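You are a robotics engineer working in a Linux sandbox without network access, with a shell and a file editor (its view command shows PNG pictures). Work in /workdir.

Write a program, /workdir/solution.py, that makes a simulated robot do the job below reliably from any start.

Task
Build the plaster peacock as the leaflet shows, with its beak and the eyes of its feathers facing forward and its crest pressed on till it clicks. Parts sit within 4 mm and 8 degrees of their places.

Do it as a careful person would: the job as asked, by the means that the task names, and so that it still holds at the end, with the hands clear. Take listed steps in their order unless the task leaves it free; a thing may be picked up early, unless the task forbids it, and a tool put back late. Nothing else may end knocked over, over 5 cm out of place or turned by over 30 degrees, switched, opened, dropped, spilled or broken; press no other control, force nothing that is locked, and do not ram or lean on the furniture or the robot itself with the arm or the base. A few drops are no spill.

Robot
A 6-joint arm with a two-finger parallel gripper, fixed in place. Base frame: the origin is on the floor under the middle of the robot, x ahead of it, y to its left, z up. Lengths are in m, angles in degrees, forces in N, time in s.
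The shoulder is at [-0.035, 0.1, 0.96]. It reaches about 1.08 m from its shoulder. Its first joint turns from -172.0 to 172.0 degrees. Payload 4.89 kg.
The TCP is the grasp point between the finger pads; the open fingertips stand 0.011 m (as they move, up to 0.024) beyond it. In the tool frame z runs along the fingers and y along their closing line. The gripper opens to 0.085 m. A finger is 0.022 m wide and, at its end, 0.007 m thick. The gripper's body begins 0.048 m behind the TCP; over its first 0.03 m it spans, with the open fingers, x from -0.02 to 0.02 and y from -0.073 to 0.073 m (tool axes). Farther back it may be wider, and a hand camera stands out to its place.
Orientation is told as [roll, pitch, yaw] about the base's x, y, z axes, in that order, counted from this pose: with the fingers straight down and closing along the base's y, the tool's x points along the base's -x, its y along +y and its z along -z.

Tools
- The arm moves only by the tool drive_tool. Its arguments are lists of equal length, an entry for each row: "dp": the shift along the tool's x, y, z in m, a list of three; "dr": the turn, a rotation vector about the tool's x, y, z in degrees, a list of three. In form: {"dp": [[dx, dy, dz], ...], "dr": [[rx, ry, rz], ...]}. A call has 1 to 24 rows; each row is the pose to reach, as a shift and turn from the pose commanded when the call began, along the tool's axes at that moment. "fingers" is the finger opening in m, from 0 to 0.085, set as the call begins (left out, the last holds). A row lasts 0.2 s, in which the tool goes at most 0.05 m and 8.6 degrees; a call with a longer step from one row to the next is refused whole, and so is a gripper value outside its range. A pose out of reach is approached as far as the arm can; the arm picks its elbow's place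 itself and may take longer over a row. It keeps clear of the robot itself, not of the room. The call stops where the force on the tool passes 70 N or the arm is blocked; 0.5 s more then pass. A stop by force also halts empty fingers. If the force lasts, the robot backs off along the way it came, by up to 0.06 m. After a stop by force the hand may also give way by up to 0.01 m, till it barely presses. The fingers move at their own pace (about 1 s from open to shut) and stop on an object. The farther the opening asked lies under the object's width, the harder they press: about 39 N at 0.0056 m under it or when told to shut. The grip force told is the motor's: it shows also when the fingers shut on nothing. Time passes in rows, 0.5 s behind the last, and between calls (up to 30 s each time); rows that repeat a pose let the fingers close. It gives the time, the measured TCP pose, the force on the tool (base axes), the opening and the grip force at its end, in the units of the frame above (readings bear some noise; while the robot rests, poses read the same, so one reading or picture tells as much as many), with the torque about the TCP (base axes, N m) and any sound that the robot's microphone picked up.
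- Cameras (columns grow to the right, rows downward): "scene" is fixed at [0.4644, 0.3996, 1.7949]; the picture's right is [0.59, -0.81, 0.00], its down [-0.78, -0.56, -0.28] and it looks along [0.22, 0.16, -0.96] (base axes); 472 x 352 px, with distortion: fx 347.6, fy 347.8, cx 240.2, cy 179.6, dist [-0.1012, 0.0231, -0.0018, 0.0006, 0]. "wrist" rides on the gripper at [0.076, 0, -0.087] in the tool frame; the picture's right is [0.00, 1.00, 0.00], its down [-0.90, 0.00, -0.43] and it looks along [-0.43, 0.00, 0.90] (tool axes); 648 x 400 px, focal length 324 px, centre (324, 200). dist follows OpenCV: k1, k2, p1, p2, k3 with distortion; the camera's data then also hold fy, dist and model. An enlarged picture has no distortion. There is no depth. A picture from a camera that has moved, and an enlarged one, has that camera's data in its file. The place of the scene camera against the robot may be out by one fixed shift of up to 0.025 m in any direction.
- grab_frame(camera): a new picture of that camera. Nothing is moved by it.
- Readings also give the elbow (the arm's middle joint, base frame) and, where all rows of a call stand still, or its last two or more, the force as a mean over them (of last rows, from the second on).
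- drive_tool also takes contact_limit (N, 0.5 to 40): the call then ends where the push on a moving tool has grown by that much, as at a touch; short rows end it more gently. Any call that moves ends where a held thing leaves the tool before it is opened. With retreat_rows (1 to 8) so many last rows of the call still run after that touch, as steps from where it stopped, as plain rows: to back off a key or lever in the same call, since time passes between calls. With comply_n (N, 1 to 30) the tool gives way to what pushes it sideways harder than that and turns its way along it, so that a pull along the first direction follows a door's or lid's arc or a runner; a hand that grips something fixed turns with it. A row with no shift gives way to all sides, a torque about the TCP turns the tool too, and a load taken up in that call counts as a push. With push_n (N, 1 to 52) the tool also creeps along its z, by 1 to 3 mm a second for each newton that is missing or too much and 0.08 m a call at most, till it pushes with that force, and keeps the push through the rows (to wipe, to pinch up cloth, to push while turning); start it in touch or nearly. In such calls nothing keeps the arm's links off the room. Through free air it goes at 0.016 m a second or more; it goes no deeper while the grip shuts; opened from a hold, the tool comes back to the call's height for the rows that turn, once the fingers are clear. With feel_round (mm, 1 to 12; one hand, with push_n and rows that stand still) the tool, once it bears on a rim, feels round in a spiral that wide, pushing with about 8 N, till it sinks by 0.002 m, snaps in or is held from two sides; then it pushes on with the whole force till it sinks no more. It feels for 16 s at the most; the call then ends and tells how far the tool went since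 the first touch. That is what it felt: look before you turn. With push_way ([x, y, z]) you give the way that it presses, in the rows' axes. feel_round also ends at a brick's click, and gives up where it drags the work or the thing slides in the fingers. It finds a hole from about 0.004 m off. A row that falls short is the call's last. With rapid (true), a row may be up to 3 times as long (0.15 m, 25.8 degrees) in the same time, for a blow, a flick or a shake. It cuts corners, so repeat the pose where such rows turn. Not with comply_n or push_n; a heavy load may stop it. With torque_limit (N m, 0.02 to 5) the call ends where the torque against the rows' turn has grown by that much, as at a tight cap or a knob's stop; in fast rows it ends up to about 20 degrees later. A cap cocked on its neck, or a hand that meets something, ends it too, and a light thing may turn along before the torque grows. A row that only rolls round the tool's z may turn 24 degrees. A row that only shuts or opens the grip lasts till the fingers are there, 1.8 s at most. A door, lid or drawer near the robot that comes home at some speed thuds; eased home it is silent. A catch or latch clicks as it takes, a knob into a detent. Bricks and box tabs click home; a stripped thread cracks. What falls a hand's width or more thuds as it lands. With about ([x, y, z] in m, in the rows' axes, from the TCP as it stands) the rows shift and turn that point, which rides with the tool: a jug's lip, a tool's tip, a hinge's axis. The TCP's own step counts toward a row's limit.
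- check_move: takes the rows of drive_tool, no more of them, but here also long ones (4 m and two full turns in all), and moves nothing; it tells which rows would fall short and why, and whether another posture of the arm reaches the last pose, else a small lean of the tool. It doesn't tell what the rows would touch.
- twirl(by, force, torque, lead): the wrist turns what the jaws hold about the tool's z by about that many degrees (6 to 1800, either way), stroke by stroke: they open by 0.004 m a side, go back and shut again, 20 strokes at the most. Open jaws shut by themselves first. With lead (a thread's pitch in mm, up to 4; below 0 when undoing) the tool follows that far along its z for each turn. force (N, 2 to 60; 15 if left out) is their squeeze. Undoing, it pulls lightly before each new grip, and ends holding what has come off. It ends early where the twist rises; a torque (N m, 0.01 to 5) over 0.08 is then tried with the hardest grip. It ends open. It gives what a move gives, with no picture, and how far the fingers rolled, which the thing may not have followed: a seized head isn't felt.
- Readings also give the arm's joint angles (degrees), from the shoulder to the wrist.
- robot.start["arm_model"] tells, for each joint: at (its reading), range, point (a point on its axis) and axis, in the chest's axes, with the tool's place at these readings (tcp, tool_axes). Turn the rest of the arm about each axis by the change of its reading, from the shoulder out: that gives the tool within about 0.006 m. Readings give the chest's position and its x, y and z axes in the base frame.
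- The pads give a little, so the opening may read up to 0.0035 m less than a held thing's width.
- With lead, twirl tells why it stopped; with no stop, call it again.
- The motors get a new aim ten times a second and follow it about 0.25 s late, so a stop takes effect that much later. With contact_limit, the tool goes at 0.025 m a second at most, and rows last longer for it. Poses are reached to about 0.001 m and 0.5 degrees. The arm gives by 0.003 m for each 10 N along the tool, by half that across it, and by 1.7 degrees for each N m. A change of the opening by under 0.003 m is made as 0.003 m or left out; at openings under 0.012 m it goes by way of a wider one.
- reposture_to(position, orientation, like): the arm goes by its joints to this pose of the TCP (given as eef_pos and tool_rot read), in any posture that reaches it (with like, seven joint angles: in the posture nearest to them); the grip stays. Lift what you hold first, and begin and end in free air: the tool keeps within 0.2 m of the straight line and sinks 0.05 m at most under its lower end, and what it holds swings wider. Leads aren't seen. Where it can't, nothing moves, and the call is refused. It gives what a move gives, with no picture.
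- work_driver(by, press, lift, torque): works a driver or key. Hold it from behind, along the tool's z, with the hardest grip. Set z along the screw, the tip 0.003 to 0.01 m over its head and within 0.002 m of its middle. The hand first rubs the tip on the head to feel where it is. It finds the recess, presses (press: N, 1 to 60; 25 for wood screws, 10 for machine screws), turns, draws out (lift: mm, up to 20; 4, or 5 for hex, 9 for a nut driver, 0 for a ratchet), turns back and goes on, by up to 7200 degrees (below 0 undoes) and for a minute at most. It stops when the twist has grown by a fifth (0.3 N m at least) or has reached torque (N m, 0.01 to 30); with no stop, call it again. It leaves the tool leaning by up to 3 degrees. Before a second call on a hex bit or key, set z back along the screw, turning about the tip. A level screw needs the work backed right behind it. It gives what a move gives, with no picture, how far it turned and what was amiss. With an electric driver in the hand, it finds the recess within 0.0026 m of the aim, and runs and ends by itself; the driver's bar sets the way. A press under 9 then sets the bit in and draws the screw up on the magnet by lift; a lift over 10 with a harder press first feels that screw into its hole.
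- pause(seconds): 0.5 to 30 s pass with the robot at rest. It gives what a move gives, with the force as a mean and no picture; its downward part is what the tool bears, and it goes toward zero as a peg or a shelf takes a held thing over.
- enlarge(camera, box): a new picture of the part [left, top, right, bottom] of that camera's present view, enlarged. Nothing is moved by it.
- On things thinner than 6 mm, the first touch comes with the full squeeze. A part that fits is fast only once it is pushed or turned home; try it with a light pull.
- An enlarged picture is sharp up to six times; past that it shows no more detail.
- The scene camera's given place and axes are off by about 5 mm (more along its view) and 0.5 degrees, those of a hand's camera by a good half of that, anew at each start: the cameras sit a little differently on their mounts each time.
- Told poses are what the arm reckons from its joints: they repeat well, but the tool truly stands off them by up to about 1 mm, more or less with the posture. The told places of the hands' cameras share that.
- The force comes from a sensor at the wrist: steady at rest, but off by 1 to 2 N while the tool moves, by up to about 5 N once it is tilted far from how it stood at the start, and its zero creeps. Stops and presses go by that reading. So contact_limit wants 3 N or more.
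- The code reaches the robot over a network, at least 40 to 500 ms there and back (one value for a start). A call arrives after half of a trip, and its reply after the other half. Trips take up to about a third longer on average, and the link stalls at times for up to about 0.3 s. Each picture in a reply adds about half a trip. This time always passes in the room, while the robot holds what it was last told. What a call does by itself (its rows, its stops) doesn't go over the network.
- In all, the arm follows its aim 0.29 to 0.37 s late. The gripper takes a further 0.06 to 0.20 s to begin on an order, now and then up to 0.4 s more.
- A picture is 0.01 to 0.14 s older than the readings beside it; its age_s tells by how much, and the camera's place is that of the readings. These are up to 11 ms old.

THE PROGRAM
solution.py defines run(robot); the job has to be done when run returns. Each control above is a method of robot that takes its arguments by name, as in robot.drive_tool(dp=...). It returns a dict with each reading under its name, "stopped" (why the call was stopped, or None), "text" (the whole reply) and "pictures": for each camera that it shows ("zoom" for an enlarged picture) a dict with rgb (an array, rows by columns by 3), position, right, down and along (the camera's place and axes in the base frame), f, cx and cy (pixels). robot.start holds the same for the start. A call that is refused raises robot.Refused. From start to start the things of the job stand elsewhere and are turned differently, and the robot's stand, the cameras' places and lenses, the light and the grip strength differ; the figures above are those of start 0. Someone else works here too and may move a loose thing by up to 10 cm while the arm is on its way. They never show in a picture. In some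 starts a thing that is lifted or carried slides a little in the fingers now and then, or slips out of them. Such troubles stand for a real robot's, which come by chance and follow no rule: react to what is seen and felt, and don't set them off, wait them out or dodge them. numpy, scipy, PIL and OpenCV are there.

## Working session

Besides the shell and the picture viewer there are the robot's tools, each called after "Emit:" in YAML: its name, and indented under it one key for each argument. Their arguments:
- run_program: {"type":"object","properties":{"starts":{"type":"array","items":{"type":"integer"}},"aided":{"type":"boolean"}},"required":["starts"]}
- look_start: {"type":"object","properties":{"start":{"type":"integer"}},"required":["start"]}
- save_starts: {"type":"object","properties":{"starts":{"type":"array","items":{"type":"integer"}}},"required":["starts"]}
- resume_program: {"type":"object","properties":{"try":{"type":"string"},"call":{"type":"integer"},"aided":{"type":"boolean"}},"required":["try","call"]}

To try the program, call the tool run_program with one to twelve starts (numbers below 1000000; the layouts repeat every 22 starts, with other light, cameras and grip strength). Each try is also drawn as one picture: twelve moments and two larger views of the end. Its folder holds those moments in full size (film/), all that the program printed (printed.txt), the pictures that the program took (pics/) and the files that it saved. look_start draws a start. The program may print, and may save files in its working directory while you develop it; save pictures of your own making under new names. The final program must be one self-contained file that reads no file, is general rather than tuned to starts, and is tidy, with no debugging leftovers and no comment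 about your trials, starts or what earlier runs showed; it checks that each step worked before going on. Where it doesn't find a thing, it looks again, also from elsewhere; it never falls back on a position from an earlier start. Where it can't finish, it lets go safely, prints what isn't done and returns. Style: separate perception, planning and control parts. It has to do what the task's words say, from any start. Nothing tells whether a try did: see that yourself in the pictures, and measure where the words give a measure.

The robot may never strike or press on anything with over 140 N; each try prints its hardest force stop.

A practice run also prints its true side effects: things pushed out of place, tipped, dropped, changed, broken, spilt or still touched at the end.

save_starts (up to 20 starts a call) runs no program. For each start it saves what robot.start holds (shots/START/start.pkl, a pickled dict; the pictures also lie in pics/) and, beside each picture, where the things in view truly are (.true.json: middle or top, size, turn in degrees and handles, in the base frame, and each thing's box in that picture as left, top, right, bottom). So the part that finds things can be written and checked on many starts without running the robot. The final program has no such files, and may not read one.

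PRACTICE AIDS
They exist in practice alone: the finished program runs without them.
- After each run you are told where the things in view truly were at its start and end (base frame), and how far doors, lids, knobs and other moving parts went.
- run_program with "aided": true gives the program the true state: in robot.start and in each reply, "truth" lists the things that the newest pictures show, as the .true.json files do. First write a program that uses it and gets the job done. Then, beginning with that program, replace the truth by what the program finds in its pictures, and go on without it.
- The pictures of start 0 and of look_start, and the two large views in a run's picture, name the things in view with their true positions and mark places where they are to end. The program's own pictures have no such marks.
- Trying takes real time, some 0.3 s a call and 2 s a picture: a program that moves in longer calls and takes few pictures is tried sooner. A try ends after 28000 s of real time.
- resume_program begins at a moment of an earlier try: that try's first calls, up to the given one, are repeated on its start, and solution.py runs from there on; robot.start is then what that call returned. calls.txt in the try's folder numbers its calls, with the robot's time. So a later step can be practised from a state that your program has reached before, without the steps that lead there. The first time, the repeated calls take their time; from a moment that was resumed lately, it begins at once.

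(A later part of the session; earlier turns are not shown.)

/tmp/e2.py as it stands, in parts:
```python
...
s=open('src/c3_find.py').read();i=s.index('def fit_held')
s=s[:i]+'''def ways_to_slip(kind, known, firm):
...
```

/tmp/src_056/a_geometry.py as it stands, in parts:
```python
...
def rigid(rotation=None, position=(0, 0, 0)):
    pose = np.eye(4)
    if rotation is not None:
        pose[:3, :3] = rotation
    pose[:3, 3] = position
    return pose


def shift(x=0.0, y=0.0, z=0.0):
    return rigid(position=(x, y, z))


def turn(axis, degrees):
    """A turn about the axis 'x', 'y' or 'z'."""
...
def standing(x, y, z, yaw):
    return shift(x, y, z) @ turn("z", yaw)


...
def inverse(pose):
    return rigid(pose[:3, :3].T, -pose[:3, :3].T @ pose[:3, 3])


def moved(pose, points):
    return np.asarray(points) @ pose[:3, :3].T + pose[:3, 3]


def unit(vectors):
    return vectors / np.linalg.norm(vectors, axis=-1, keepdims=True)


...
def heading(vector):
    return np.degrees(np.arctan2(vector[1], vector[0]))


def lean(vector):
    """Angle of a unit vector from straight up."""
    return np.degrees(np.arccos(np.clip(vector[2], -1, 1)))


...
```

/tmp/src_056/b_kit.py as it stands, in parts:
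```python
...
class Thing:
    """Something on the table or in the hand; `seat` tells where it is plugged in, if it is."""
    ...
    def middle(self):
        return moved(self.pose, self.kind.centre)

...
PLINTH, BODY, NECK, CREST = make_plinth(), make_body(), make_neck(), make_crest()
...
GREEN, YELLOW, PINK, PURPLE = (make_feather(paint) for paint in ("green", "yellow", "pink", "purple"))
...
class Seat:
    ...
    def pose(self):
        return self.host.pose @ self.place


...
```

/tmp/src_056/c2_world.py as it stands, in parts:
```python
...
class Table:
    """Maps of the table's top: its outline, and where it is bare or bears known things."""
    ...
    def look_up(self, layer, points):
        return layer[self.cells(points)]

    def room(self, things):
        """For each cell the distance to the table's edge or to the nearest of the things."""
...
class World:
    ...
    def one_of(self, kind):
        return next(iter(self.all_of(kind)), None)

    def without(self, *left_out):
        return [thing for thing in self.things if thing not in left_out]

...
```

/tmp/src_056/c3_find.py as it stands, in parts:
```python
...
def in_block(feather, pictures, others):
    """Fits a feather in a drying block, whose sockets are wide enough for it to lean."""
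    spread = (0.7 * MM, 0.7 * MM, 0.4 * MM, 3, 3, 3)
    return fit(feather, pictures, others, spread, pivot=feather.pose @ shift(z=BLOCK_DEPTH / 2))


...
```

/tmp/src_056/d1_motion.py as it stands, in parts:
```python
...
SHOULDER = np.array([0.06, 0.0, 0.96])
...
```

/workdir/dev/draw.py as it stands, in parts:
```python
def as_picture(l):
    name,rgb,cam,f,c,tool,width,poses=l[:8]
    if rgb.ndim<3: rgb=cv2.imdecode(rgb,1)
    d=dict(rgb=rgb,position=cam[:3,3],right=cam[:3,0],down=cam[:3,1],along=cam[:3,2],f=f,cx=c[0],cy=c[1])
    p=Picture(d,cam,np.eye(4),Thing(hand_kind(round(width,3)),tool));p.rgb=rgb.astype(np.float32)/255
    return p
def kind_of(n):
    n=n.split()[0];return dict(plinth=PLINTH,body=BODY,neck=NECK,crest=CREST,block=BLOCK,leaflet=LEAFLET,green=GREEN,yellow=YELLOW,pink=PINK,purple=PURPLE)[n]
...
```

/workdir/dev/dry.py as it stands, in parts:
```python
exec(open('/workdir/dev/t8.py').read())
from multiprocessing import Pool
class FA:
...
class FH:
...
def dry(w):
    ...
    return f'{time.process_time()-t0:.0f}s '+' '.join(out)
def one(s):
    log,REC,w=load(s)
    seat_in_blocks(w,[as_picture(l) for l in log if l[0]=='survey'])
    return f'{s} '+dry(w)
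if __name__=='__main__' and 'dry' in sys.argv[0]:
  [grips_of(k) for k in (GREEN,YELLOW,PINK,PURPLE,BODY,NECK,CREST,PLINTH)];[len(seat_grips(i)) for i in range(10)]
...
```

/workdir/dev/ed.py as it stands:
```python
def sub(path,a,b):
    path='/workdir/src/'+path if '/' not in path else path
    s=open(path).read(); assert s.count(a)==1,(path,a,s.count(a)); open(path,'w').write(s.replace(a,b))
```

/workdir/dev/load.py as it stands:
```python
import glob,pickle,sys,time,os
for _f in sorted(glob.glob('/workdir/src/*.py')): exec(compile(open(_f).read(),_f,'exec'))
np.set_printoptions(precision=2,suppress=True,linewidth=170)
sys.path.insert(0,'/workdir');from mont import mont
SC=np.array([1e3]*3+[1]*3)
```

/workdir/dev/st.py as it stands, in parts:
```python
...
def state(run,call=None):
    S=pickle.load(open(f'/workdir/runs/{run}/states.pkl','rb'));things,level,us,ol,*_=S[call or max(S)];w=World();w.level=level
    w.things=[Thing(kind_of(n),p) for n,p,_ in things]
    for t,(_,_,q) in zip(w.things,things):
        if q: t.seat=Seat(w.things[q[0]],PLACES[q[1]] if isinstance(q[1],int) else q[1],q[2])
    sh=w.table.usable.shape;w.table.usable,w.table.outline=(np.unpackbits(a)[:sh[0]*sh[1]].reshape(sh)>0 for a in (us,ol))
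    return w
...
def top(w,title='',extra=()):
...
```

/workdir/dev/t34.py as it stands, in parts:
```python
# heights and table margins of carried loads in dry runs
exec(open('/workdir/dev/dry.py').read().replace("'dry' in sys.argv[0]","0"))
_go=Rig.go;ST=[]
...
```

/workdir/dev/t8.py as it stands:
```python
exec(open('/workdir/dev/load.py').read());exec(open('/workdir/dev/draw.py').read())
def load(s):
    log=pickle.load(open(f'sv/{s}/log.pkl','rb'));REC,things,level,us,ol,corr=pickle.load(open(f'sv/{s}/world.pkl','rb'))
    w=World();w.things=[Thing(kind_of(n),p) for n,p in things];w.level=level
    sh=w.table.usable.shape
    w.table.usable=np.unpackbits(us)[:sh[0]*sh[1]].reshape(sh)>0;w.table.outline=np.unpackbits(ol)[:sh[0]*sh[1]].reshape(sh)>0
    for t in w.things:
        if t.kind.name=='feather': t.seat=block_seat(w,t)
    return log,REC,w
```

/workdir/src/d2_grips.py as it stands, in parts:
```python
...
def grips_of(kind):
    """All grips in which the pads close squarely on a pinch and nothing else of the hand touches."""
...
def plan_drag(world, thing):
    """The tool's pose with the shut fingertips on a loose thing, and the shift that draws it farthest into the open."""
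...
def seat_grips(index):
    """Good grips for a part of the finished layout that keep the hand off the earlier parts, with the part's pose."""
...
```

```bash
cd /workdir && export OMP_NUM_THREADS=1 && cat dev/show2.py; python dev/show2.py 059_start454:24,25,27,28,48,49; sed -n 90,140p runs/059_start454/debug.txt | cut -c1-170; cat src/c1_fit.py
```

```text
exec(open('/workdir/dev/load.py').read());exec(open('/workdir/dev/draw.py').read())
ims=[]
for a in sys.argv[1:]:
    d,ii=a.split(':');log=pickle.load(open(glob.glob(f'runs/{d}*/log.pkl')[0] if '_' not in d else f'runs/{d}/log.pkl','rb'))
    for i in ii.split(','):
        raw=i.endswith('r');i=int(i.rstrip('r'))
        ims.append(draw(as_picture(log[i]),[] if raw else [Thing(kind_of(n),p) for n,p in log[i][7]],1,f'{d} {i} {log[i][0]}'))
cv2.imwrite('m0.png',mont(ims,3 if len(ims)!=4 else 2))
 520 c329 TAKE pink feather 1 [239.7 878.3 810.5]
 526 c333     #[61] on_table block 1.00/126 [ 0.4 -0.3  0.2  0.  -0.1  0.1]  TRUE [-0.  -0.  -0.4] tilt 0/0.1
 526 c334     #[63] in_block pink feather 1.00/46 [ 0.   0.1  0.   0.6 -0.  -0.9]  TRUE [ 0.9 -0.1 -0.1] tilt 0/0.7
 530 c338   close_on pink feather cost 0.03 tool [  0.   -0.3  94.   15.7  -0.  179.3] w 8.0/8.7 sq 27
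 532 c340     #[64] fit_held pink feather 0.91/65 [ 1.  -0.7  0.   0.  -0.5  0.3]  TRUE [-0.7  0.5  0.8] tilt 1/0.9
 532 c340 PUT pink feather 1
 543 c346     #[67] fit_held pink feather 0.87/67 [-0.6  0.1 -0.   0.   0.3 -0. ]  TRUE [-0.3  0.7  1. ] tilt 21/20.2
 543 c346     #[65] on_table plinth 0.95/161 [-0.1 -0.3 -0.1 -0.   0.   0.2]  TRUE [-0.9  0.2 -0.1] tilt 0/0.0
 546 c347     nose 4 False off [-0.9  0.3 31.4  0.   0.2 -0.3] F [ 0.1 -0.5 -2.5] sq 27
 547 c348     #[68] fit_held pink feather 0.89/66 [-0. -0. -0. -0.  0. -0.]  TRUE [-0.5  1.   1. ] tilt 21/20.2
 547 c348     #[68] on_table plinth 0.95/78 [-0.3 -0.2 -0.1 -0.  -0.  -0.1]  TRUE [-0.6  0.4 -0. ] tilt 0/0.0
 548 c349     nose 4 False off [ 0.9 -0.5 26.6 -0.2 -0.3  0.2] F [-0.3  0.2 -2.7] sq 28
 556 c351     nose 5 True off [ 0.2 -0.9 -0.5 -0.  -0.1 -0.2] F [ 0.1 -0.  -2.6] sq 28
 557 c352     nose 7 False off [ 0.2 -0.9 -0.5 -0.   0.  -0.2] F [-0.4 -0.8  3. ] sq 28
 561 c354     SHORT line 8 [-0.3  0.2  3.   0.1 -0.  -0.1] [27.8 44.9 59.8 99.  60.3 79.1]
 569 c360     #[69, 70] on_table plinth 0.96/229 [ 0.1  0.5  0.1 -0.1 -0.2 -0. ]  TRUE [-0.6 -0.2 -0.3] tilt 0/0.2
 569 c360     #[69, 70] fit_seated pink feather 0.95/401 [-0.6 -0.7  0.7 -0.2  2.9 -0.1]  TRUE [ 0.3 -0.3  0. ] tilt 23/22.7
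 569 c360 TAKE purple feather 1 [820.5 502.4 810.2]
 577 c365     #[71] on_table block 0.99/136 [-0.5 -1.8  0.   0.  -0.1 -0. ]  TRUE [ 0.5  0.7 -0.1] tilt 0/0.1
 578 c366     #[74] in_block purple feather 0.94/77 [ 0.  -0.2  0.  -0.3  0.   0.5]  TRUE [ 0.4  1.2 -0.2] tilt 0/0.3
 583 c370   close_on purple feather cost 0.12 tool [ -0.   -0.3  94.  -31.3  -0.  177.3] w 8.0/8.7 sq 29
 587 c372     #[75] fit_held purple feather 0.92/100 [ 1.2 -1.1  0.1 -0.2 -0.6  0.4]  TRUE [ 0.1  0.3 -0.6] tilt 0/0.7
 587 c372 PUT purple feather 1
 602 c377     #[77] fit_held purple feather 0.93/100 [-0.1  0.  -0.   0.   0.1 -0.1]  TRUE [-0.2  0.7 -0.6] tilt 1/0.2
 602 c377     #[76] on_table block 0.96/107 [ 0.6  0.5  0.  -0.   0.1 -0.1]  TRUE [-0.7 -0.6 -0.1] tilt 0/0.1
 603 c378     nose 4 False off [-0.5 -0.  27.  -0.   0.1 -0.1] F [ 1.5  0.3 -1.4] sq 29
 604 c379     #[78] fit_held purple feather 0.93/100 [-0.   0.  -0.   0.   0.  -0.1]  TRUE [ 0.3  0.7 -0.1] tilt 1/0.1
 604 c379     #[78] on_table block 0.96/70 [-0.3 -0.2  0.   0.  -0.   0. ]  TRUE [-0.4 -0.4 -0.2] tilt 0/0.0
 606 c380     nose 4 False off [ 0.6  0.1 23.1 -0.1  0.1 -0.2] F [ 1.2 -0.  -2. ] sq 28
 610 c381     nose 5 True off [-0.2  0.   0.2  0.1 -0.1  0.3] F [ 2.1 -0.2 -0.9] sq 28
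 613 c382     nose 7 False off [-0.1 -0.2  0.1  0.  -0.1  0.3] F [1.7 0.8 4.1] sq 29
 616 c384     SHORT line 8 [1.1 0.6 2.6 0.  0.  0. ] [ 59.2  58.5  40.2  98.   70.5 -91.4]
 622 c388   review purple feather [ 0.   2.9 -0.3 -1.1 -0.7  0.3]  TRUE [0.5 0.  0.1] tilt 3/1.2
 622 c388 TAKE purple feather 1 [291.4 843.8 809.8]
 626 c391     #[80] on_table block 0.99/114 [-0.2 -1.1  0.2  0.  -0.   0. ]  TRUE [-0.2  0.7 -0.3] tilt 0/0.0
 627 c392     #[81] in_block purple feather 0.91/46 [-0.  -0.4  0.  -0.8 -0.  -0.6]  TRUE [ 0.2 -1.5 -0.1] tilt 3/2.0
 631 c396   close_on purple feather cost 0.13 tool [ -2.1  -0.3 105.8  -0.  -10.   -0. ] w 8.0/8.7 sq 28
 635 c398     #[82] fit_held purple feather 0.94/49 [-1.8 -0.   0.  -0.2  1.  -0.6]  TRUE [ 1.  -0.2 -0. ] tilt 2/1.9
 635 c398 PUT purple feather 1
 647 c404     #[85] fit_held purple feather 0.82/51 [ 2.8  0.1 -0.  -0.  -1.5 -0. ]  TRUE [-0.4 -0.2 -4.1] tilt 1/1.3
 647 c404     #[83] on_table plinth 0.99/158 [-0.1  0.4 -0.1 -0.1  0.  -0.1]  TRUE [-0.6 -0.5 -0.1] tilt 0/0.1
 649 c405     nose 4 False off [ 0.  -0.1 31.1 -0.1 -0.1  0. ] F [-0.4 -0.2 -0.3] sq 28
 650 c406     #[86] fit_held purple feather 0.80/51 [ 0.2 -0.  -0.  -0.  -0.1  0.1]  TRUE [ 0.2 -0.2 -4. ] tilt 1/0.3
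 650 c406     #[86] on_table plinth 1.00/76 [ 0.2 -0.1 -0.  -0.   0.   0. ]  TRUE [-0.8 -0.3 -0.1] tilt 0/0.1
 651 c407     nose 4 False off [ 0.3  0.5 27.2  0.1  0.1 -0.4] F [-0.5 -0.4  0.3] sq 28
 657 c408     nose 5 True off [0.3 0.2 4.1 0.1 0.  0.1] F [-0.  -0.2  1.5] sq 28
 659 c409     nose 7 True off [0.2 0.1 4.1 0.1 0.  0.1] F [-0.  -0.2  1.6] sq 27
 668 c416     #[87, 88] on_table plinth 0.93/215 [ 0.  -0.1  0.2 -0.1 -0.2  0.2]  TRUE [-0.7 -0.3 -0.3] tilt 0/0.2
 668 c416     #[87, 88] fit_seated purple feather 0.99/400 [-0.3 -0.2  0.6 -0.2 -0.1  1. ]  TRUE [ 0.2  0.7 -0.9] tilt 0/0.4
 670 c416 TAKE body 1 [389.5 696.7 762. ]
 677 c421     #[91] on_table body 0.92/118 [-1.5 -0.2  0.8 -0.2  0.1 -0.3]  TRUE [ 0.  -0.7 -1.5] tilt 0/0.2


# ============================================================================
# Perception: pictures, paints, and fitting a model's edges to a picture
# ============================================================================

# Hue, its tolerance and the least saturation of the coloured paints.
HUES = {"blue": (222, 22, 0.33), "green": (113, 41, 0.33), "teal": (177, 24, 0.28), "pink": (336, 20, 0.3),
        "purple": (277, 36, 0.2), "yellow": (47, 16, 0.64), "gold": (44, 24, 0.6)}


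def ramp(value, middle, width):
    return np.clip((value - middle) / width + 0.5, 0, 1)


def likeness(paint, hsv):
    """How much colours look like a paint: 0 to 1, or a relative brightness for the plain paints."""
    hue, saturation, value = hsv[..., 0], hsv[..., 1], hsv[..., 2]
    if paint == "dark":
        return -np.log(value + 0.06)
    if paint == "wood":
        return 2.5 * np.log(value + 0.06)
    if paint == "stud":
        return saturation * np.cos(np.radians(hue - 25))
    if paint == "white":
        return 0.6 * np.log(value + 0.06) - 3.5 * np.minimum(saturation, 0.45)
    middle, tolerance, least = HUES[paint]
    like = ramp(-abs((hue - middle + 180) % 360 - 180), -tolerance, 10) * ramp(saturation, least, 0.14)
    like *= ramp(value, 0.07, 0.04)
    if paint == "yellow":
        like = np.maximum(like, ramp(-abs(hue - 60), -15, 6) * ramp(saturation, 0.45, 0.1) * ramp(value, 0.15, 0.1))
    if paint in ("gold", "yellow"):
        glint = ramp(value, 0.8, 0.08) * ramp(-abs(hue - 58), -13, 6) * ramp(saturation, 0.2, 0.1)
        like = np.maximum(like, glint)
    if paint == "gold":
        like = np.maximum(like, ramp(value, 0.82, 0.06) * ramp(-saturation, -0.22, 0.1))
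    if paint == "pink":  # Overexposed pink turns magenta.
        like = np.maximum(like, ramp(value, 0.9, 0.08) * ramp(-abs(hue - 313), -15, 6) * ramp(saturation, least, 0.14))
    return like


def shows_paint(paint, hsv):
    if paint == "white":
        return (hsv[..., 1] < 0.27) & (hsv[..., 2] > 0.22)
    return likeness(paint, hsv) > (1.2 if paint == "dark" else 0.5)


def told_camera(data):
    axes = np.array([data["right"], data["down"], data["along"]]).T
    return rigid(Rotation.from_matrix(axes).as_matrix(), data["position"])


class Picture:
    """An undistorted picture with its camera; columns and rows count from the picture's corner."""

    def __init__(self, data, told, correction=np.eye(4), hand=None):
        self.told, self.camera = told, told @ correction
        self.f, self.centre = data["f"], np.array([data["cx"], data["cy"]])
        self.rgb = cv2.GaussianBlur(np.asarray(data["rgb"], np.float32) / 255, (0, 0), 0.7)
        self.size = np.array(self.rgb.shape[1::-1])
        self.hand, self.load = [hand] if hand else [], {}

    def balance(self, gains):
        """Takes a colour cast out; channels that are overexposed stay so."""
        glare = ramp(self.rgb, 0.96, 0.08)
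        self.rgb = np.clip(self.rgb * np.float32(gains), glare, 1)

    def with_hand(self, things):
        """The things and the hand; what it held is put where it was when the picture was taken."""
        return [self.load.get(thing, thing) for thing in things] + self.hand

    def project(self, points, camera=None):
        local = moved(inverse(self.camera if camera is None else camera), points)
        return self.centre + self.f * local[..., :2] / np.maximum(local[..., 2:], 0.01)

    def rays(self, pixels):
        flat = (pixels - self.centre) / self.f
        return unit(np.concatenate([flat, np.ones(flat.shape[:-1] + (1,))], -1)) @ self.camera[:3, :3].T

    def on_level(self, pixels, height):
        """Where the pixels' rays meet a level plane."""
        rays = self.rays(pixels)
        return self.camera[:3, 3] + rays * (height - self.camera[2, 3]) / np.minimum(rays[..., 2:], -1e-3)

    def shows(self, pixels, border=0):
        return ((pixels >= border) & (pixels < self.size - border)).all(-1)

    def pixels_per_metre(self, point):
        return self.f / np.linalg.norm(point - self.camera[:3, 3])

    def colours(self, pixels):
        at = (pixels - 0.5).astype(np.float32)
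        return cv2.remap(self.rgb, at[..., 0], at[..., 1], cv2.INTER_LINEAR, borderMode=cv2.BORDER_REPLICATE)

    def mask(self, paint):
        """Where a coloured paint shows without glare."""
        hsv = cv2.cvtColor(self.rgb, cv2.COLOR_RGB2HSV)
        return shows_paint(paint, hsv) & (hsv[..., 1] > (0.45 if paint == "gold" else 0.1))

    def first_hits(self, pixels, things):
        """For each pixel the depth, the thing and the paint that it should show."""
        rays = self.rays(pixels)
        depths = np.full(len(rays), np.inf)
        owners, paints = np.full(len(rays), None), np.full(len(rays), "", "U8")
        for thing in things:
            back = inverse(thing.pose)
            origin, local = moved(back, self.camera[:3, 3]), rays @ back[:3, :3].T
            for piece in thing.kind.pieces:
                here = piece.ray_depths(origin, local)
                nearer = here < depths
                depths[nearer], owners[nearer], paints[nearer] = here[nearer], thing, piece.paint
        return depths, owners, paints


class Edges:
    """The edges that a thing should show in a picture, and where they are found within `reach` metres."""

    def __init__(self, thing, picture, others, reach):
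        self.picture, self.height = picture, thing.kind.corners[-1, 2]
        self.scale = picture.pixels_per_metre(thing.middle)
        self._predict(thing, others, reach)
        self.found, self.seen = self.pixels.copy(), np.zeros(len(self.pixels), bool)
        if len(self.pixels):
            self._search(np.maximum(reach * self.scale + self.slacks, 2.5))

    def _predict(self, thing, others, reach):
        picture, rows = self.picture, []
        self.across, sideways = np.zeros(3), np.zeros(2)
        spacing = max(3.0, thing.kind.radius * self.scale / 28)
        eye = moved(inverse(thing.pose), picture.camera[:3, 3])
        for piece in thing.kind.pieces:
            if not piece.traced or (piece.printed and (piece.radius < reach or piece.edge_on(eye))):
                continue
            flat = picture.project(moved(thing.pose, piece.points))
            order = cv2.convexHull(flat.astype(np.float32), returnPoints=False).ravel()
            a, b = order, np.roll(order, -1)
            lengths = np.linalg.norm(flat[b] - flat[a], axis=1) + 1e-9
            ends = np.cumsum(lengths)
            count = int(np.clip(ends[-1] / spacing, 4, 400))
            along = (np.arange(count) + 0.5) * ends[-1] / count
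            side = np.searchsorted(ends, along)
            share = 1 - (ends[side] - along)[:, None] / lengths[side, None]
            normals = ((flat[b] - flat[a])[side] / lengths[side, None])[:, ::-1] * [1, -1]
            row = (piece.points[a[side]] * (1 - share) + piece.points[b[side]] * share, normals,
                   np.full(count, piece.paint, "U8"), np.full(count, piece.slack))
            if piece.edge_on(eye):  # The rounded ends of a blade fade into glare.
                faces = picture.project(moved(thing.pose, [piece.centre, piece.centre + piece.across * MM]))
                self.across, sideways = thing.pose[:3, :3] @ piece.across, unit(faces[1] - faces[0])
                row = [column[abs(normals @ sideways) > 0.97] for column in row]
            rows.append(row)
        points, normals, paints, slacks = (np.concatenate(column) for column in zip(*rows))
        world = moved(thing.pose, points)
        pixels = picture.project(world)
        own = np.linalg.norm(world - picture.camera[:3, 3], axis=1)
        probes = np.concatenate([pixels + normals * offset for offset in (-0.8, 0.8, 3.0, 2.5 * MM * self.scale)])
        things = [thing] + picture.with_hand(other for other in others if other is not thing)
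        depths, owners, met = (column.reshape(4, -1) for column in picture.first_hits(probes, things))
        in_front = (owners != thing) & (depths < own - 3 * MM)
        covered = in_front[1] | in_front[2] | (in_front[3] & (met[3] != "hand"))
        keep = (picture.shows(pixels, 4) & (owners[0] == thing) & (met[0] == paints) & ~covered
                & (met[1] != paints) & (met[2] != paints))
        self.points, self.normals, self.paints = points[keep], normals[keep], paints[keep]
        self.pixels, self.slacks, self.places = pixels[keep], slacks[keep] * self.scale, world[keep]
        self.flanks = abs(self.normals @ sideways) > 0.7

    def _search(self, reaches):
        offsets = np.arange(-np.ceil(reaches.max()) - 3, np.ceil(reaches.max()) + 3.1, 0.5)
        line = self.pixels[:, None] + offsets[None, :, None] * self.normals[:, None]
        sideways = self.normals[:, None, ::-1] * [1, -1]
        profile = np.mean([self.picture.colours(line + k * sideways) for k in (-1, 0, 1)], axis=0)
        hsv = cv2.cvtColor(profile, cv2.COLOR_RGB2HSV)
        like = np.zeros(profile.shape[:2])
        for paint in set(self.paints):
            like[self.paints == paint] = likeness(paint, hsv[self.paints == paint])
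        inner = offsets[3:-3]
        fall = like[:, :-6] - like[:, 6:]
        slope = np.linalg.norm(profile[:, 2:-4] - profile[:, 4:-2], axis=2)
        contrast = np.linalg.norm(profile[:, :-6] - profile[:, 6:], axis=2)
        fall[(abs(inner) > reaches[:, None] + 2) | (contrast < 0.05)] = 0
        score = np.clip(fall, 0, 1) * np.sqrt(slope) * np.exp(-0.5 * (inner / reaches[:, None]) ** 2)
        best = score.argmax(1)
        near = abs(inner - inner[best, None]) < 1.1
        best = np.where(near, slope, 0).argmax(1)
        near = abs(inner - inner[best, None]) < 1.1
        weights = near * (slope + 1e-6) ** 2
        self.found = self.pixels + self.normals * ((weights @ inner) / weights.sum(1))[:, None]
        self.seen = np.where(near, fall, 0).max(1) > 0.35

    def misses(self, pose, camera=None):
        """By how many pixels the model at this pose misses each edge that was found.

        The flanks of a blade that is seen edge-on tell only of shifts across it.
        """
        shifts = moved(pose, self.points) - self.places
        shifts[self.flanks] = np.outer(shifts[self.flanks] @ self.across, self.across)
        return ((self.picture.project(self.places + shifts, camera) - self.found) * self.normals).sum(1)[self.seen]

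    def residuals(self, pose, camera, reach, swells=(0.0,)):
        """Weighted misses; by `swells`, from its foot to its top, the thing looks bigger than its model."""
        swell = np.interp(self.points[self.seen, 2], np.linspace(0, self.height, len(swells)), swells)
        noise = np.hypot(0.4, 0.1 * MM * self.scale) + 3 * self.slacks[self.seen]
        width = np.maximum(1.5 * noise, reach * self.scale / 3)
        misses = self.misses(pose, camera) + swell * self.scale
        softened = np.sign(misses) * width * np.sqrt(np.log1p((misses / width) ** 2))
        return softened / noise / np.sqrt(max(1.0, len(misses) / 40))

    def counts(self, pose):
        """The numbers of a Match."""
        matched = abs(self.misses(pose)) < np.hypot(1.0, 0.45 * MM * self.scale) + self.slacks[self.seen]
        return matched.sum(), len(self.points), (matched & (self.points[self.seen, 2] < 0.1 * MM)).sum()


class Match(namedtuple("Match", "found expected at_foot")):
    """How many edge points were found where the model expects them, and how many of these lie at its lower end."""

    @property
    def share(self):
        return self.found / max(self.expected, 20)

    @property
    def evidence(self):
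        return 2 * self.found - self.expected


def fit(thing, pictures, others, spread, reaches=(4 * MM, 2 * MM, 1 * MM, 0.6 * MM), pivot=None):
    """Moves the thing to where the pictures show it; tells how many of its edges agree with them.

    `spread` tells how far it may be off along and about the axes of the `pivot` frame.
    """
    start, step = thing.pose, np.zeros(10)
    pivot = start if pivot is None else pivot
    rest = inverse(pivot) @ start
    for reach in reaches:
        edges = [Edges(thing, picture, others, reach) for picture in pictures]

        def residuals(x):
            pose = pivot @ twist(x[:6] * spread) @ rest
            return np.concatenate([x] + [e.residuals(pose, None, reach, x[6:] * 0.2 * MM) for e in edges])

        step = least_squares(residuals, step, max_nfev=12, xtol=1e-4, ftol=1e-4).x
        thing.pose = pivot @ twist(step[:6] * spread) @ rest
    return Match(*np.sum([e.counts(thing.pose) for e in edges], axis=0))


def calibrate(plinth, pictures, others):
    """Finds the hand camera's error on its mount from pictures of the plinth; returns the correction."""
    spread = np.array([20 * MM, 20 * MM, 10 * MM, 0.05, 0.05, 5, 3 * MM, 3 * MM, 4 * MM, 0.4, 0.4, 0.4])
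    start, step = plinth.pose, np.zeros(12)
    for reach in np.array([24, 18, 12, 8, 5, 3, 2, 1, 1]) * MM:
        edges = [Edges(plinth, picture, others, reach) for picture in pictures]

        def residuals(x):
            pose, correction = start @ twist((x * spread)[:6]), twist((x * spread)[6:])
            return np.concatenate([3 * x] + [e.residuals(pose, e.picture.told @ correction, max(reach, 2 * MM))
                                             for e in edges])

        step = least_squares(residuals, step, max_nfev=15).x
        plinth.pose, correction = start @ twist((step * spread)[:6]), twist((step * spread)[6:])
        for picture in pictures:
            picture.camera = picture.told @ correction
    return correction
```

View /workdir/m0.png

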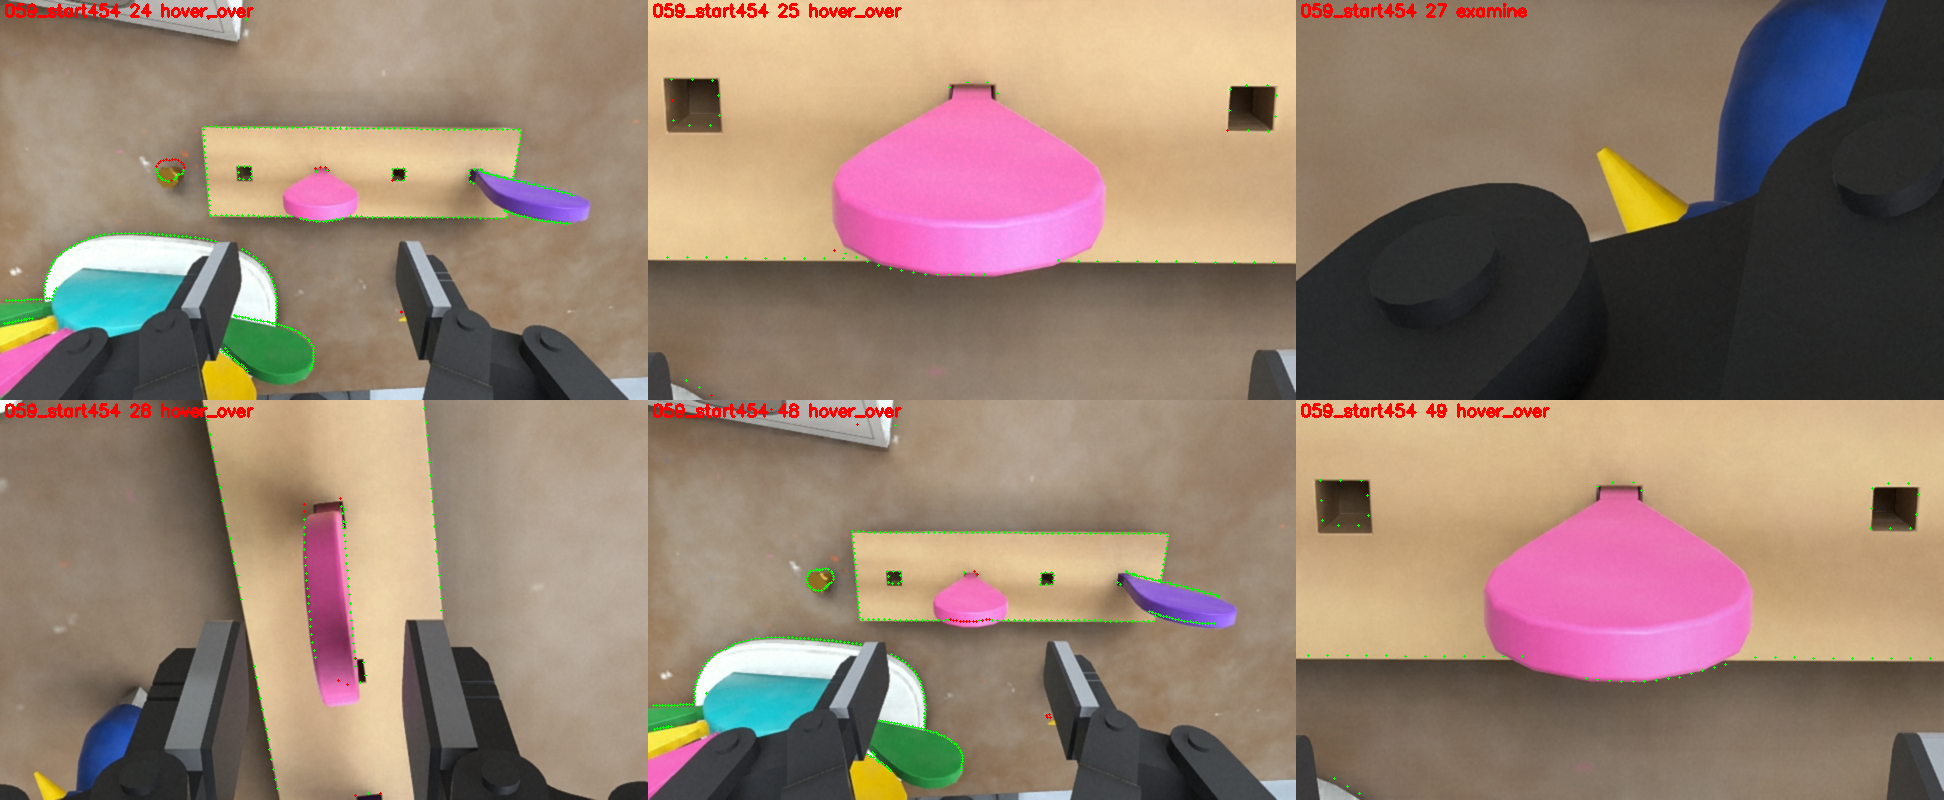

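```bash
cd /workdir && export OMP_NUM_THREADS=1 && grep -n "class Piece" -A62 src/a_geometry.py; grep -n "def fit_held" -B22 -A62 src/c3_find.py; cat dev/t35.py; grep -h "in_block" runs/05[2-9]_*/debug.txt | awk '{split($7,a,"/"); if (a[2]<30) print}' | cut -c1-150 | head -40
```

```text
140:class Piece:
141-    """A convex solid of one paint, given by points in millimetres.
142-
143-    `traced` says that its outline is looked for in pictures, and `slack` how rough that outline is.
144-    """
145-
146-    def __init__(self, paint, points, traced=True, slack=0.0):
147-        hull = ConvexHull(np.asarray(points) * MM)
148-        self.paint, self.traced, self.slack = paint, traced, slack
149-        self.points, self.triangles = hull.points[hull.vertices], hull.points[hull.simplices]
150-        self.planes = hull.equations[np.unique(hull.equations.round(7), axis=0, return_index=True)[1]]
151-        self.centre = (self.points.min(0) + self.points.max(0)) / 2
152-        self.radius = np.linalg.norm(self.points - self.centre, axis=1).max()
153-        gaps = abs(self.planes[:, :3] @ self.centre + self.planes[:, 3])
154-        self.across, self.thickness = self.planes[gaps.argmin(), :3], 2 * gaps.min()
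155-        self.printed = self.thickness < 0.2 * MM
156-
157-    def surface(self, spacing):
158-        """Points that lie at most about `spacing` apart all over the solid."""
159-        a, b, c = self.triangles.transpose(1, 0, 2)
160-        areas = np.linalg.norm(np.cross(b - a, c - a), axis=1) / 2
161-        count, chance = int(8 * areas.sum() / spacing ** 2) + 1, np.random.default_rng(0)
162-        picks = self.triangles[chance.choice(len(areas), count, p=areas / areas.sum())]
163-        return (picks * chance.dirichlet((1, 1, 1), count)[:, :, None]).sum(1)
164-
165-    def edge_on(self, eye):
166-        """Whether it is flat and seen from the side."""
167-        limit = 0.15 if self.printed else 0.3
168-        return self.thickness < 0.2 * self.radius and abs(self.across @ unit(eye - self.centre)) < limit
169-
170-    def ray_depths(self, origin, rays):
171-        """How far each unit ray runs till it enters the solid; infinite where it misses."""
172-        depths = np.full(len(rays), np.inf)
173-        to_centre = self.centre - origin
174-        near = np.flatnonzero(to_centre @ to_centre - (rays @ to_centre) ** 2 < self.radius ** 2)
175-        if len(near):
176-            rate = rays[near] @ self.planes[:, :3].T
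177-            at = -(self.planes[:, :3] @ origin + self.planes[:, 3]) / np.where(rate == 0, 1e-12, rate)
178-            enters = np.where(rate < 0, at, -np.inf).max(1)
179-            leaves = np.where(rate >= 0, at, np.inf).min(1)
180-            depths[near] = np.where((enters < leaves) & (enters > 0), enters, np.inf)
181-        return depths
355-    pixels = end + np.outer(((outline - end) @ onward).max() + np.linspace(2, 6, 9) * MM * scale, onward)
356-    strange = picture.first_hits(pixels, picture.with_hand(others))[2] != feather.kind.paint
357-    hsv = cv2.cvtColor(picture.colours(pixels[None]), cv2.COLOR_RGB2HSV)[0]
358-    return (shows_paint(feather.kind.paint, hsv) & strange & picture.shows(pixels)).mean()
359-
360-
361-def ways_to_slip(kind, known, firm):
362-    """How a thing may have moved between the pads, the likeliest first: a doubt, the move, and its spread.
363-
364-    `known` says that it has been measured there before, and `firm` that its depth is known by touch.
365-    """
366-    spread = np.array([2 * MM, 0.5 * MM, (0.2 if firm else 1.5) * MM, 1, 3, 0.01 if kind.turned else 1])
367-    ways = [(-0.06, np.eye(4), spread / 4)] * known
368-    for slide, swing in itertools.product((0,) if firm else (0, 6, 12, 18), (0, -5, 5, -10, 10, -17, 17, -25, 25)):
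369-        for hinge in (0, 30) if slide and abs(swing) > 5 else (0,):
370-            move = shift(z=hinge * MM) @ turn("y", swing) @ shift(z=(slide - hinge) * MM)
371-            ways.append((0.1 * bool(slide or swing) + slide / 150 + abs(swing) / 100, move, spread))
372-    if kind.name != "feather":  # A curved thing may also sit askew.
373-        ways += [(0.25, turn(axis, skew), spread * (1.5, 2, 2, 8, 3, 8)) for axis in "xz" for skew in (-12, 12)]
374-    return sorted(ways, key=lambda way: way[0])
375-
376-
377:def fit_held(thing, pivot, picture, others, known=False, firm=False):
378-    """Fits a thing between the pads, where it may have slid or swung."""
379-    start, results = thing.pose, []
380-    for doubt, move, spread in ways_to_slip(thing.kind, known, firm):
381-        thing.pose = pivot @ move @ inverse(pivot) @ start
382-        match = fit(thing, [picture], others, spread, np.array([6, 3, 1.5, 0.8, 0.6]) * MM, pivot)
383-        tip = thing.kind.name == "feather" and (match.at_foot >= 2) - 1.6 * paint_past_peg(thing, picture, others)
384-        results.append((match.share * (1 + 0.55 * tip) - doubt, match, thing.pose))
385-        if doubt >= 0 and match.share + 0.2 * tip > 0.9:
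386-            break
387-    _, match, thing.pose = max(results, key=lambda result: result[0])
388-    return match
import re,glob,sys,numpy as np
n=0
for f in sorted(glob.glob('runs/03[2-9]_*/debug.txt')+glob.glob('runs/0[4-9]*_*/debug.txt')):
    if sys.argv[1:] and not any(a in f for a in sys.argv[1:]): continue
    prev=None
    for l in open(f):
        m=re.search(r'#\[(\d+)\] fit_held (.*?) (\d\.\d+)/(\d+) \[(.*?)\]\s+TRUE \[(.*?)\] tilt (\S+)',l)
        if 'close_on' in l: prev=None;co=l.split('close_on')[1].strip()[:70]
        if not m: continue
        n+=1
        st=np.array(m[5].split(),float);er=np.array(m[6].split(),float)
        if np.linalg.norm(er)>40: continue
        big=np.linalg.norm(st[:3])>5 or np.linalg.norm(st[3:])>5
        bad=np.linalg.norm(er)>3.2
        if (big and 'feather' in m[2]) or (bad and not prev): print(f.split('/')[1][:12],m[1],m[2],m[3],m[4],'step',st,'err',er,m[7],'BAD' if bad else '')
        prev=bad
print(n)
 270 c85     #[35] in_block green feather 0.92/25 [-0.   0.3  0.   0.2 -0.   0.5]  TRUE [-0.7  1.  -0.3] tilt 0/0.2
 148 c40     #[23] in_block green feather 1.00/24 [-0.  -0.2  0.  -0.1  0.   0. ]  TRUE [ 0.1  1.1 -0.3] tilt 0/0.1
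 142 c42     #[25] in_block green feather 0.85/17 [ 0.   0.2  0.   0.   0.  -0.1]  TRUE [-0.1  0.4  0.3] tilt 0/0.0
 256 c87     #[34] in_block green feather 0.92/24 [-0.   0.1 -0.   0.   0.   0.2]  TRUE [-1.3  0.8 -0.7] tilt 0/0.0
 143 c40     #[23] in_block green feather 0.95/22 [-0.  -0.  -0.   0.  -0.  -0.3]  TRUE [-0.3  1.  -0.1] tilt 0/0.0
 244 c84     #[34] in_block green feather 0.91/22 [ 0.   0.1  0.   0.  -0.  -0.2]  TRUE [-0.7  0.7 -0.3] tilt 0/0.0
 239 c89     #[35] in_block green feather 0.96/23 [ 0.  -0.1  0.  -0.2  0.   1.1]  TRUE [-1.9  0.4  0.1] tilt 0/0.2
 124 c40     #[23] in_block green feather 1.00/22 [-0.   0.   0.   0.  -0.   0.1]  TRUE [0.1 0.4 0.1] tilt 0/0.0
 380 c251     #[25] in_block pink feather 0.70/15 [-0.1  0.3  0.   0.6 -3.8 -7.6]  TRUE [ 3.8  0.2 -0.3] tilt 0/3.9
 399 c266     #[34] in_block pink feather 0.65/14 [-0.3  0.2  0.   0.7 -3.2 -9.1]  TRUE [ 3.4  0.2 -0.7] tilt 0/3.3
 456 c295     #[49] in_block pink feather 0.70/14 [0.  0.1 0.  0.6 2.2 5.7]  TRUE [-3.1 -0.3 -0.3] tilt 0/2.3
 468 c304     #[54] in_block pink feather 0.35/16 [-0.  -0.   0.   0.3 -0.3  6.4]  TRUE [-2.5 -0.  -0.2] tilt 0/1.9
```

```bash
cd /workdir && export OMP_NUM_THREADS=1 && cat dev/draw.py | head -40; cat > dev/t50.py <<'E'
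exec(open('/workdir/dev/st.py').read())
run='059_start454';log=pickle.load(open(f'runs/{run}/log.pkl','rb'));TR=pickle.load(open(f'runs/{run}/truth.pkl','rb'))
for i in (25,34,49,54):
    p=as_picture(log[i]);ts=[Thing(kind_of(n),q) for n,q in log[i][7]];t=ts[0]
    for d in ((0,0),(2,-5),(-2,5)):
        t.pose=standing(.740,.592,.75,-49)@turn('y',d[0])@turn('z',d[1])
        e=unit(moved(inverse(t.pose),p.camera[:3,3])-t.kind.pieces[0].centre)
        m=in_block(t,[p],ts[1:]);print(i,e,m,t.middle*1e3,'lean %.1f yaw %.1f'%(lean(t.pose[:3,2]),heading(t.pose[:,0])))
E
python dev/t50.py; python - <<'E'
exec(open('/workdir/dev/ed.py').read())
sub('a_geometry.py','''        """Whether it is flat and seen from the side."""
        limit = 0.15 if self.printed else 0.3
        return self.thickness < 0.2 * self.radius and abs(self.across @ unit(eye - self.centre)) < limit
''','''        """Whether it is flat and seen from the side; from above, a blade's outline stays clear for longer."""
        sight = unit(eye - self.centre)
        limit = 0.15 if self.printed or sight[2] > 0.92 else 0.3
        return self.thickness < 0.2 * self.radius and abs(self.across @ sight) < limit
''')
E
python dev/t50.py
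```

```text
def as_picture(l):
    name,rgb,cam,f,c,tool,width,poses=l[:8]
    if rgb.ndim<3: rgb=cv2.imdecode(rgb,1)
    d=dict(rgb=rgb,position=cam[:3,3],right=cam[:3,0],down=cam[:3,1],along=cam[:3,2],f=f,cx=c[0],cy=c[1])
    p=Picture(d,cam,np.eye(4),Thing(hand_kind(round(width,3)),tool));p.rgb=rgb.astype(np.float32)/255
    return p
def kind_of(n):
    n=n.split()[0];return dict(plinth=PLINTH,body=BODY,neck=NECK,crest=CREST,block=BLOCK,leaflet=LEAFLET,green=GREEN,yellow=YELLOW,pink=PINK,purple=PURPLE)[n]
def draw(p,things,scale=1,title=''):
    im=cv2.resize((p.rgb[:,:,::-1]*255).astype(np.uint8),None,fx=scale,fy=scale,interpolation=cv2.INTER_CUBIC)
    for t in things:
        if (moved(inverse(p.camera),t.middle)[2]<.03): continue
        e=Edges(t,p,things,MM)
        for (x,y),s in zip(e.pixels*scale,e.seen): cv2.circle(im,(int(x),int(y)),1,(0,255,0) if s else (0,0,255),-1)
    cv2.putText(im,title,(4,16),0,.55,(0,0,255),2)
    return im
25 [0.   0.24 0.97] Match(found=np.int64(15), expected=np.int64(15), at_foot=np.int64(0)) [739.24 592.09 810.  ] lean 0.6 yaw -49.4
25 [-0.07  0.23  0.97] Match(found=np.int64(14), expected=np.int64(14), at_foot=np.int64(0)) [739.44 591.91 810.  ] lean 0.3 yaw -47.7
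25 [0.07 0.23 0.97] Match(found=np.int64(13), expected=np.int64(14), at_foot=np.int64(0)) [737.49 594.51 809.9 ] lean 3.3 yaw -57.2
34 [0.   0.25 0.97] Match(found=np.int64(15), expected=np.int64(15), at_foot=np.int64(0)) [740.54 591.03 809.99] lean 0.8 yaw -46.7
34 [-0.07  0.24  0.97] Match(found=np.int64(13), expected=np.int64(14), at_foot=np.int64(0)) [742.7  588.91 809.87] lean 3.8 yaw -37.6
34 [0.07 0.24 0.97] Match(found=np.int64(15), expected=np.int64(15), at_foot=np.int64(0)) [739.95 591.58 810.01] lean 0.3 yaw -48.7
49 [-0.    0.25  0.97] Match(found=np.int64(14), expected=np.int64(15), at_foot=np.int64(0)) [738.67 593.11 809.98] lean 1.6 yaw -53.4
49 [-0.07  0.24  0.97] Match(found=np.int64(12), expected=np.int64(14), at_foot=np.int64(0)) [744.23 588.13 809.74] lean 5.4 yaw -33.1
49 [0.07 0.24 0.97] Match(found=np.int64(14), expected=np.int64(14), at_foot=np.int64(0)) [738.38 593.42 809.96] lean 2.0 yaw -55.5
54 [0.05 0.24 0.97] Match(found=np.int64(15), expected=np.int64(15), at_foot=np.int64(0)) [739.34 592.11 810.  ] lean 0.5 yaw -49.0
54 [-0.01  0.24  0.97] Match(found=np.int64(14), expected=np.int64(14), at_foot=np.int64(0)) [739.55 591.92 810.  ] lean 0.2 yaw -48.3
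54 [0.12 0.23 0.97] Match(found=np.int64(15), expected=np.int64(15), at_foot=np.int64(0)) [739.04 592.39 809.99] lean 0.9 yaw -50.1
25 [0.   0.24 0.97] Match(found=np.int64(51), expected=np.int64(59), at_foot=np.int64(0)) [739.72 591.92 810.63] lean 0.2 yaw -48.1
25 [-0.07  0.23  0.97] Match(found=np.int64(51), expected=np.int64(59), at_foot=np.int64(0)) [739.71 591.91 810.63] lean 0.2 yaw -48.1
25 [0.07 0.23 0.97] Match(found=np.int64(51), expected=np.int64(59), at_foot=np.int64(0)) [739.71 591.92 810.62] lean 0.2 yaw -48.0
34 [0.   0.25 0.97] Match(found=np.int64(49), expected=np.int64(59), at_foot=np.int64(0)) [739.96 591.68 810.6 ] lean 0.3 yaw -48.1
34 [-0.07  0.24  0.97] Match(found=np.int64(49), expected=np.int64(59), at_foot=np.int64(0)) [739.96 591.66 810.59] lean 0.3 yaw -48.1
34 [0.07 0.24 0.97] Match(found=np.int64(48), expected=np.int64(59), at_foot=np.int64(0)) [739.95 591.68 810.61] lean 0.3 yaw -48.1
49 [-0.    0.25  0.97] Match(found=np.int64(48), expected=np.int64(58), at_foot=np.int64(0)) [740.32 591.67 810.56] lean 0.2 yaw -48.0
49 [-0.07  0.24  0.97] Match(found=np.int64(48), expected=np.int64(59), at_foot=np.int64(0)) [740.32 591.66 810.55] lean 0.2 yaw -48.1
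49 [0.07 0.24 0.97] Match(found=np.int64(48), expected=np.int64(58), at_foot=np.int64(0)) [740.32 591.67 810.57] lean 0.2 yaw -48.0
54 [0.05 0.24 0.97] Match(found=np.int64(51), expected=np.int64(58), at_foot=np.int64(0)) [739.75 591.83 810.7 ] lean 0.3 yaw -47.9
54 [-0.01  0.24  0.97] Match(found=np.int64(53), expected=np.int64(58), at_foot=np.int64(0)) [739.74 591.82 810.72] lean 0.3 yaw -47.9
54 [0.12 0.23 0.97] Match(found=np.int64(53), expected=np.int64(58), at_foot=np.int64(0)) [739.74 591.83 810.71] lean 0.3 yaw -47.9
```

```bash
cd /workdir && export OMP_NUM_THREADS=1 && nproc && free -g | head -2 && cat > dev/dry2.py <<'E'
exec(open('/workdir/dev/st.py').read())
src=open('/workdir/dev/dry.py').read();exec(src[src.index('from multi'):src.index('def one(')])
FA.open_to=FA.fingers
def _drag(s,t):
    tool,way=plan_drag(s.w,t);t.pose=rigid(position=way)@t.pose;s.out.append('DRAG')
FH.drag=_drag
RUNS={int(d.split('start')[1])%22:d.split('/')[-1] for d in sorted(glob.glob('/workdir/runs/05[78]_start*'))}
def layout(seed):
    r=np.random.default_rng(seed);run=RUNS[sorted(RUNS)[seed%len(RUNS)]]
    first=min(pickle.load(open(f'/workdir/runs/{run}/states.pkl','rb')))
    for n in range(400):
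        w=state(run,first);az=heading(w.one_of(PLINTH).middle-SHOULDER)
        d=moved(turn('z',az),(r.uniform(-.05,.04),r.uniform(-.12,.12),0));d=np.round(d/Table.CELL)
        w.table.usable,w.table.outline=(np.roll(a,d[:2].astype(int),(0,1)) for a in (w.table.usable,w.table.outline))
        for t in w.things: t.pose=rigid(position=d*Table.CELL)@t.pose
        F=[t for t in w.things if t.kind.name=='feather']
        if max(math.dist(t.middle[:2],SHOULDER[:2]) for t in F)>.92 or math.dist(w.one_of(PLINTH).middle[:2],SHOULDER[:2])>.985: continue
        for t,k in zip(F,r.permutation([t.kind for t in F])): t.kind=k
        for t in [w.one_of(k) for k in (BODY,NECK,CREST)]:
            p0=t.pose
            for m in range(60):
                xy=r.uniform(-.09,.09,2);t.pose=shift(*(p0[:2,3]+xy))@turn('z',r.uniform(0,360))@shift(*-p0[:2,3])@p0
                if w.table.look_up(w.table.room(w.without(t)),moved(t.pose,t.kind.points)).min()>.022 and math.dist(t.middle[:2],SHOULDER[:2])<.98: break
            else: t.pose=p0
        return w,run
def one(seed):
    w,run=layout(seed);res=dry(w)
    if 'FAIL' in res or 'LOOP' in res: cv2.imwrite(f'/tmp/dry_{seed}.png',np.hstack([top(layout(seed)[0],str(seed)),top(w)]))
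    return f'{seed} {run} '+res
if __name__=='__main__' and 'dry2' in sys.argv[0]:
  [grips_of(k) for k in (GREEN,YELLOW,PINK,PURPLE,BODY,NECK,CREST,PLINTH)];[len(seat_grips(i)) for i in range(10)]
  with Pool(2) as P:
    for r in P.imap_unordered(one,eval(sys.argv[1])): print(r,flush=True)
E
(python dev/dry2.py "range(110)" > /tmp/dry2.txt 2>&1 &) ; sleep 300; cat /tmp/dry2.txt
```

```text
1
               total        used        free      shared  buff/cache   available
Mem:               3           0           3           0           0           3
0 057_start440 27s bo0.0 REST SLIDE-46 gr0.0 gr0.0 REST gr0.3 ye0.0 ye0.2 pi0.0 pi0.0 pu0.1 bo0.1 ne1.1 cr0.3 views 7
1 057_start441 48s SLIDE96 gr0.0 gr0.0 REST gr0.5 ye0.0 ye0.0 pi0.0 pi0.1 pu0.1 bo0.1 ne0.0 cr0.3 views 8
2 057_start442 22s SLIDE-45 gr0.3 gr0.0 REST gr0.1 ye0.0 ye0.1 pi0.0 pi0.0 pu0.1 bo0.1 ne0.0 cr0.1 views 8
3 057_start443 21s gr0.0 gr0.2 ye0.0 ye0.0 pi0.0 pi0.0 pu0.1 bo0.1 ne0.0 cr0.1 views 7
4 057_start444 29s SLIDE13 gr0.0 gr0.6 ye0.0 ye0.0 REST ye0.2 pi0.0 pi0.0 pu0.1 bo0.1 ne0.0 cr0.2 views 10
6 057_start446 17s gr0.0 gr0.0 ye0.1 ye0.0 pi0.0 pi0.0 pu0.1 bo0.1 ne0.0 cr0.1 views 7
5 057_start445 49s SLIDE-177 bo1.4 REST gr0.0 gr0.6 ye0.0 ye0.2 pi0.0 pi0.0 pu0.1 bo0.1 ne0.0 cr0.1 views 6
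7 057_start447 33s bo0.0 REST SLIDE-45 ne0.3 REST gr0.3 gr0.6 ye0.0 ye0.0 REST ye0.2 pi0.0 pi0.0 pu0.1 bo0.1 ne0.0 cr0.1 views 8
8 058_start492 41s SLIDE-44 ne3.5 REST gr0.0 gr0.6 ye0.0 ye0.2 pi0.0 pi0.0 pu0.1 bo0.1 ne3.0 REST ne2.2 REST ne0.0 cr0.1 views 7
9 057_start449 40s SLIDE171 bo1.0 REST gr0.0 gr0.0 REST gr0.3 ye0.0 ye0.1 pi0.0 pi0.0 pu0.1 bo0.1 ne0.0 cr0.1 views 6
11 057_start451 19s gr0.1 gr0.6 ye0.0 ye0.2 pi0.0 pi0.0 pu0.1 bo0.1 ne0.0 cr0.1 views 10
10 057_start450 28s bo0.0 REST SLIDE-167 gr0.0 gr0.6 ye0.0 ye0.2 pi0.0 pi0.0 pu0.1 bo0.1 ne0.1 DRAG FAIL there is no way to bring the crest to its place as it lies
13 058_start453 19s SLIDE-7 gr0.0 gr0.6 ye0.0 ye0.2 pi0.0 pi0.0 pu0.1 bo1.1 ne0.0 cr0.3 views 9
12 058_start452 25s SLIDE-28 bo0.0 REST gr0.3 gr0.0 REST gr0.3 ye0.2 ye0.0 pi0.0 pi0.0 pu0.1 bo0.1 ne0.0 cr0.1 views 8
15 058_start455 19s SLIDE100 gr0.0 gr0.0 REST gr0.5 ye0.0 ye0.2 pi0.0 pi0.0 pu0.1 bo0.1 ne0.0 cr0.1 views 8
14 058_start454 33s SLIDE-32 cr0.3 REST gr0.3 gr0.0 REST gr0.1 REST gr0.6 ye0.2 ye0.2 pi0.0 pi0.1 pu0.1 bo0.1 ne0.0 cr0.1 views 8
16 058_start456 27s SLIDE95 gr0.0 gr0.0 REST gr0.5 ye0.0 ye0.2 pi0.0 pi0.0 pu0.1 bo0.1 ne0.0 cr0.1 views 8
17 058_start457 37s SLIDE92 gr0.0 gr0.0 REST gr0.5 ye0.0 ye0.2 pi0.0 pi0.1 pu0.1 bo0.1 ne0.0 REST ne0.0 cr0.1 views 8
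```

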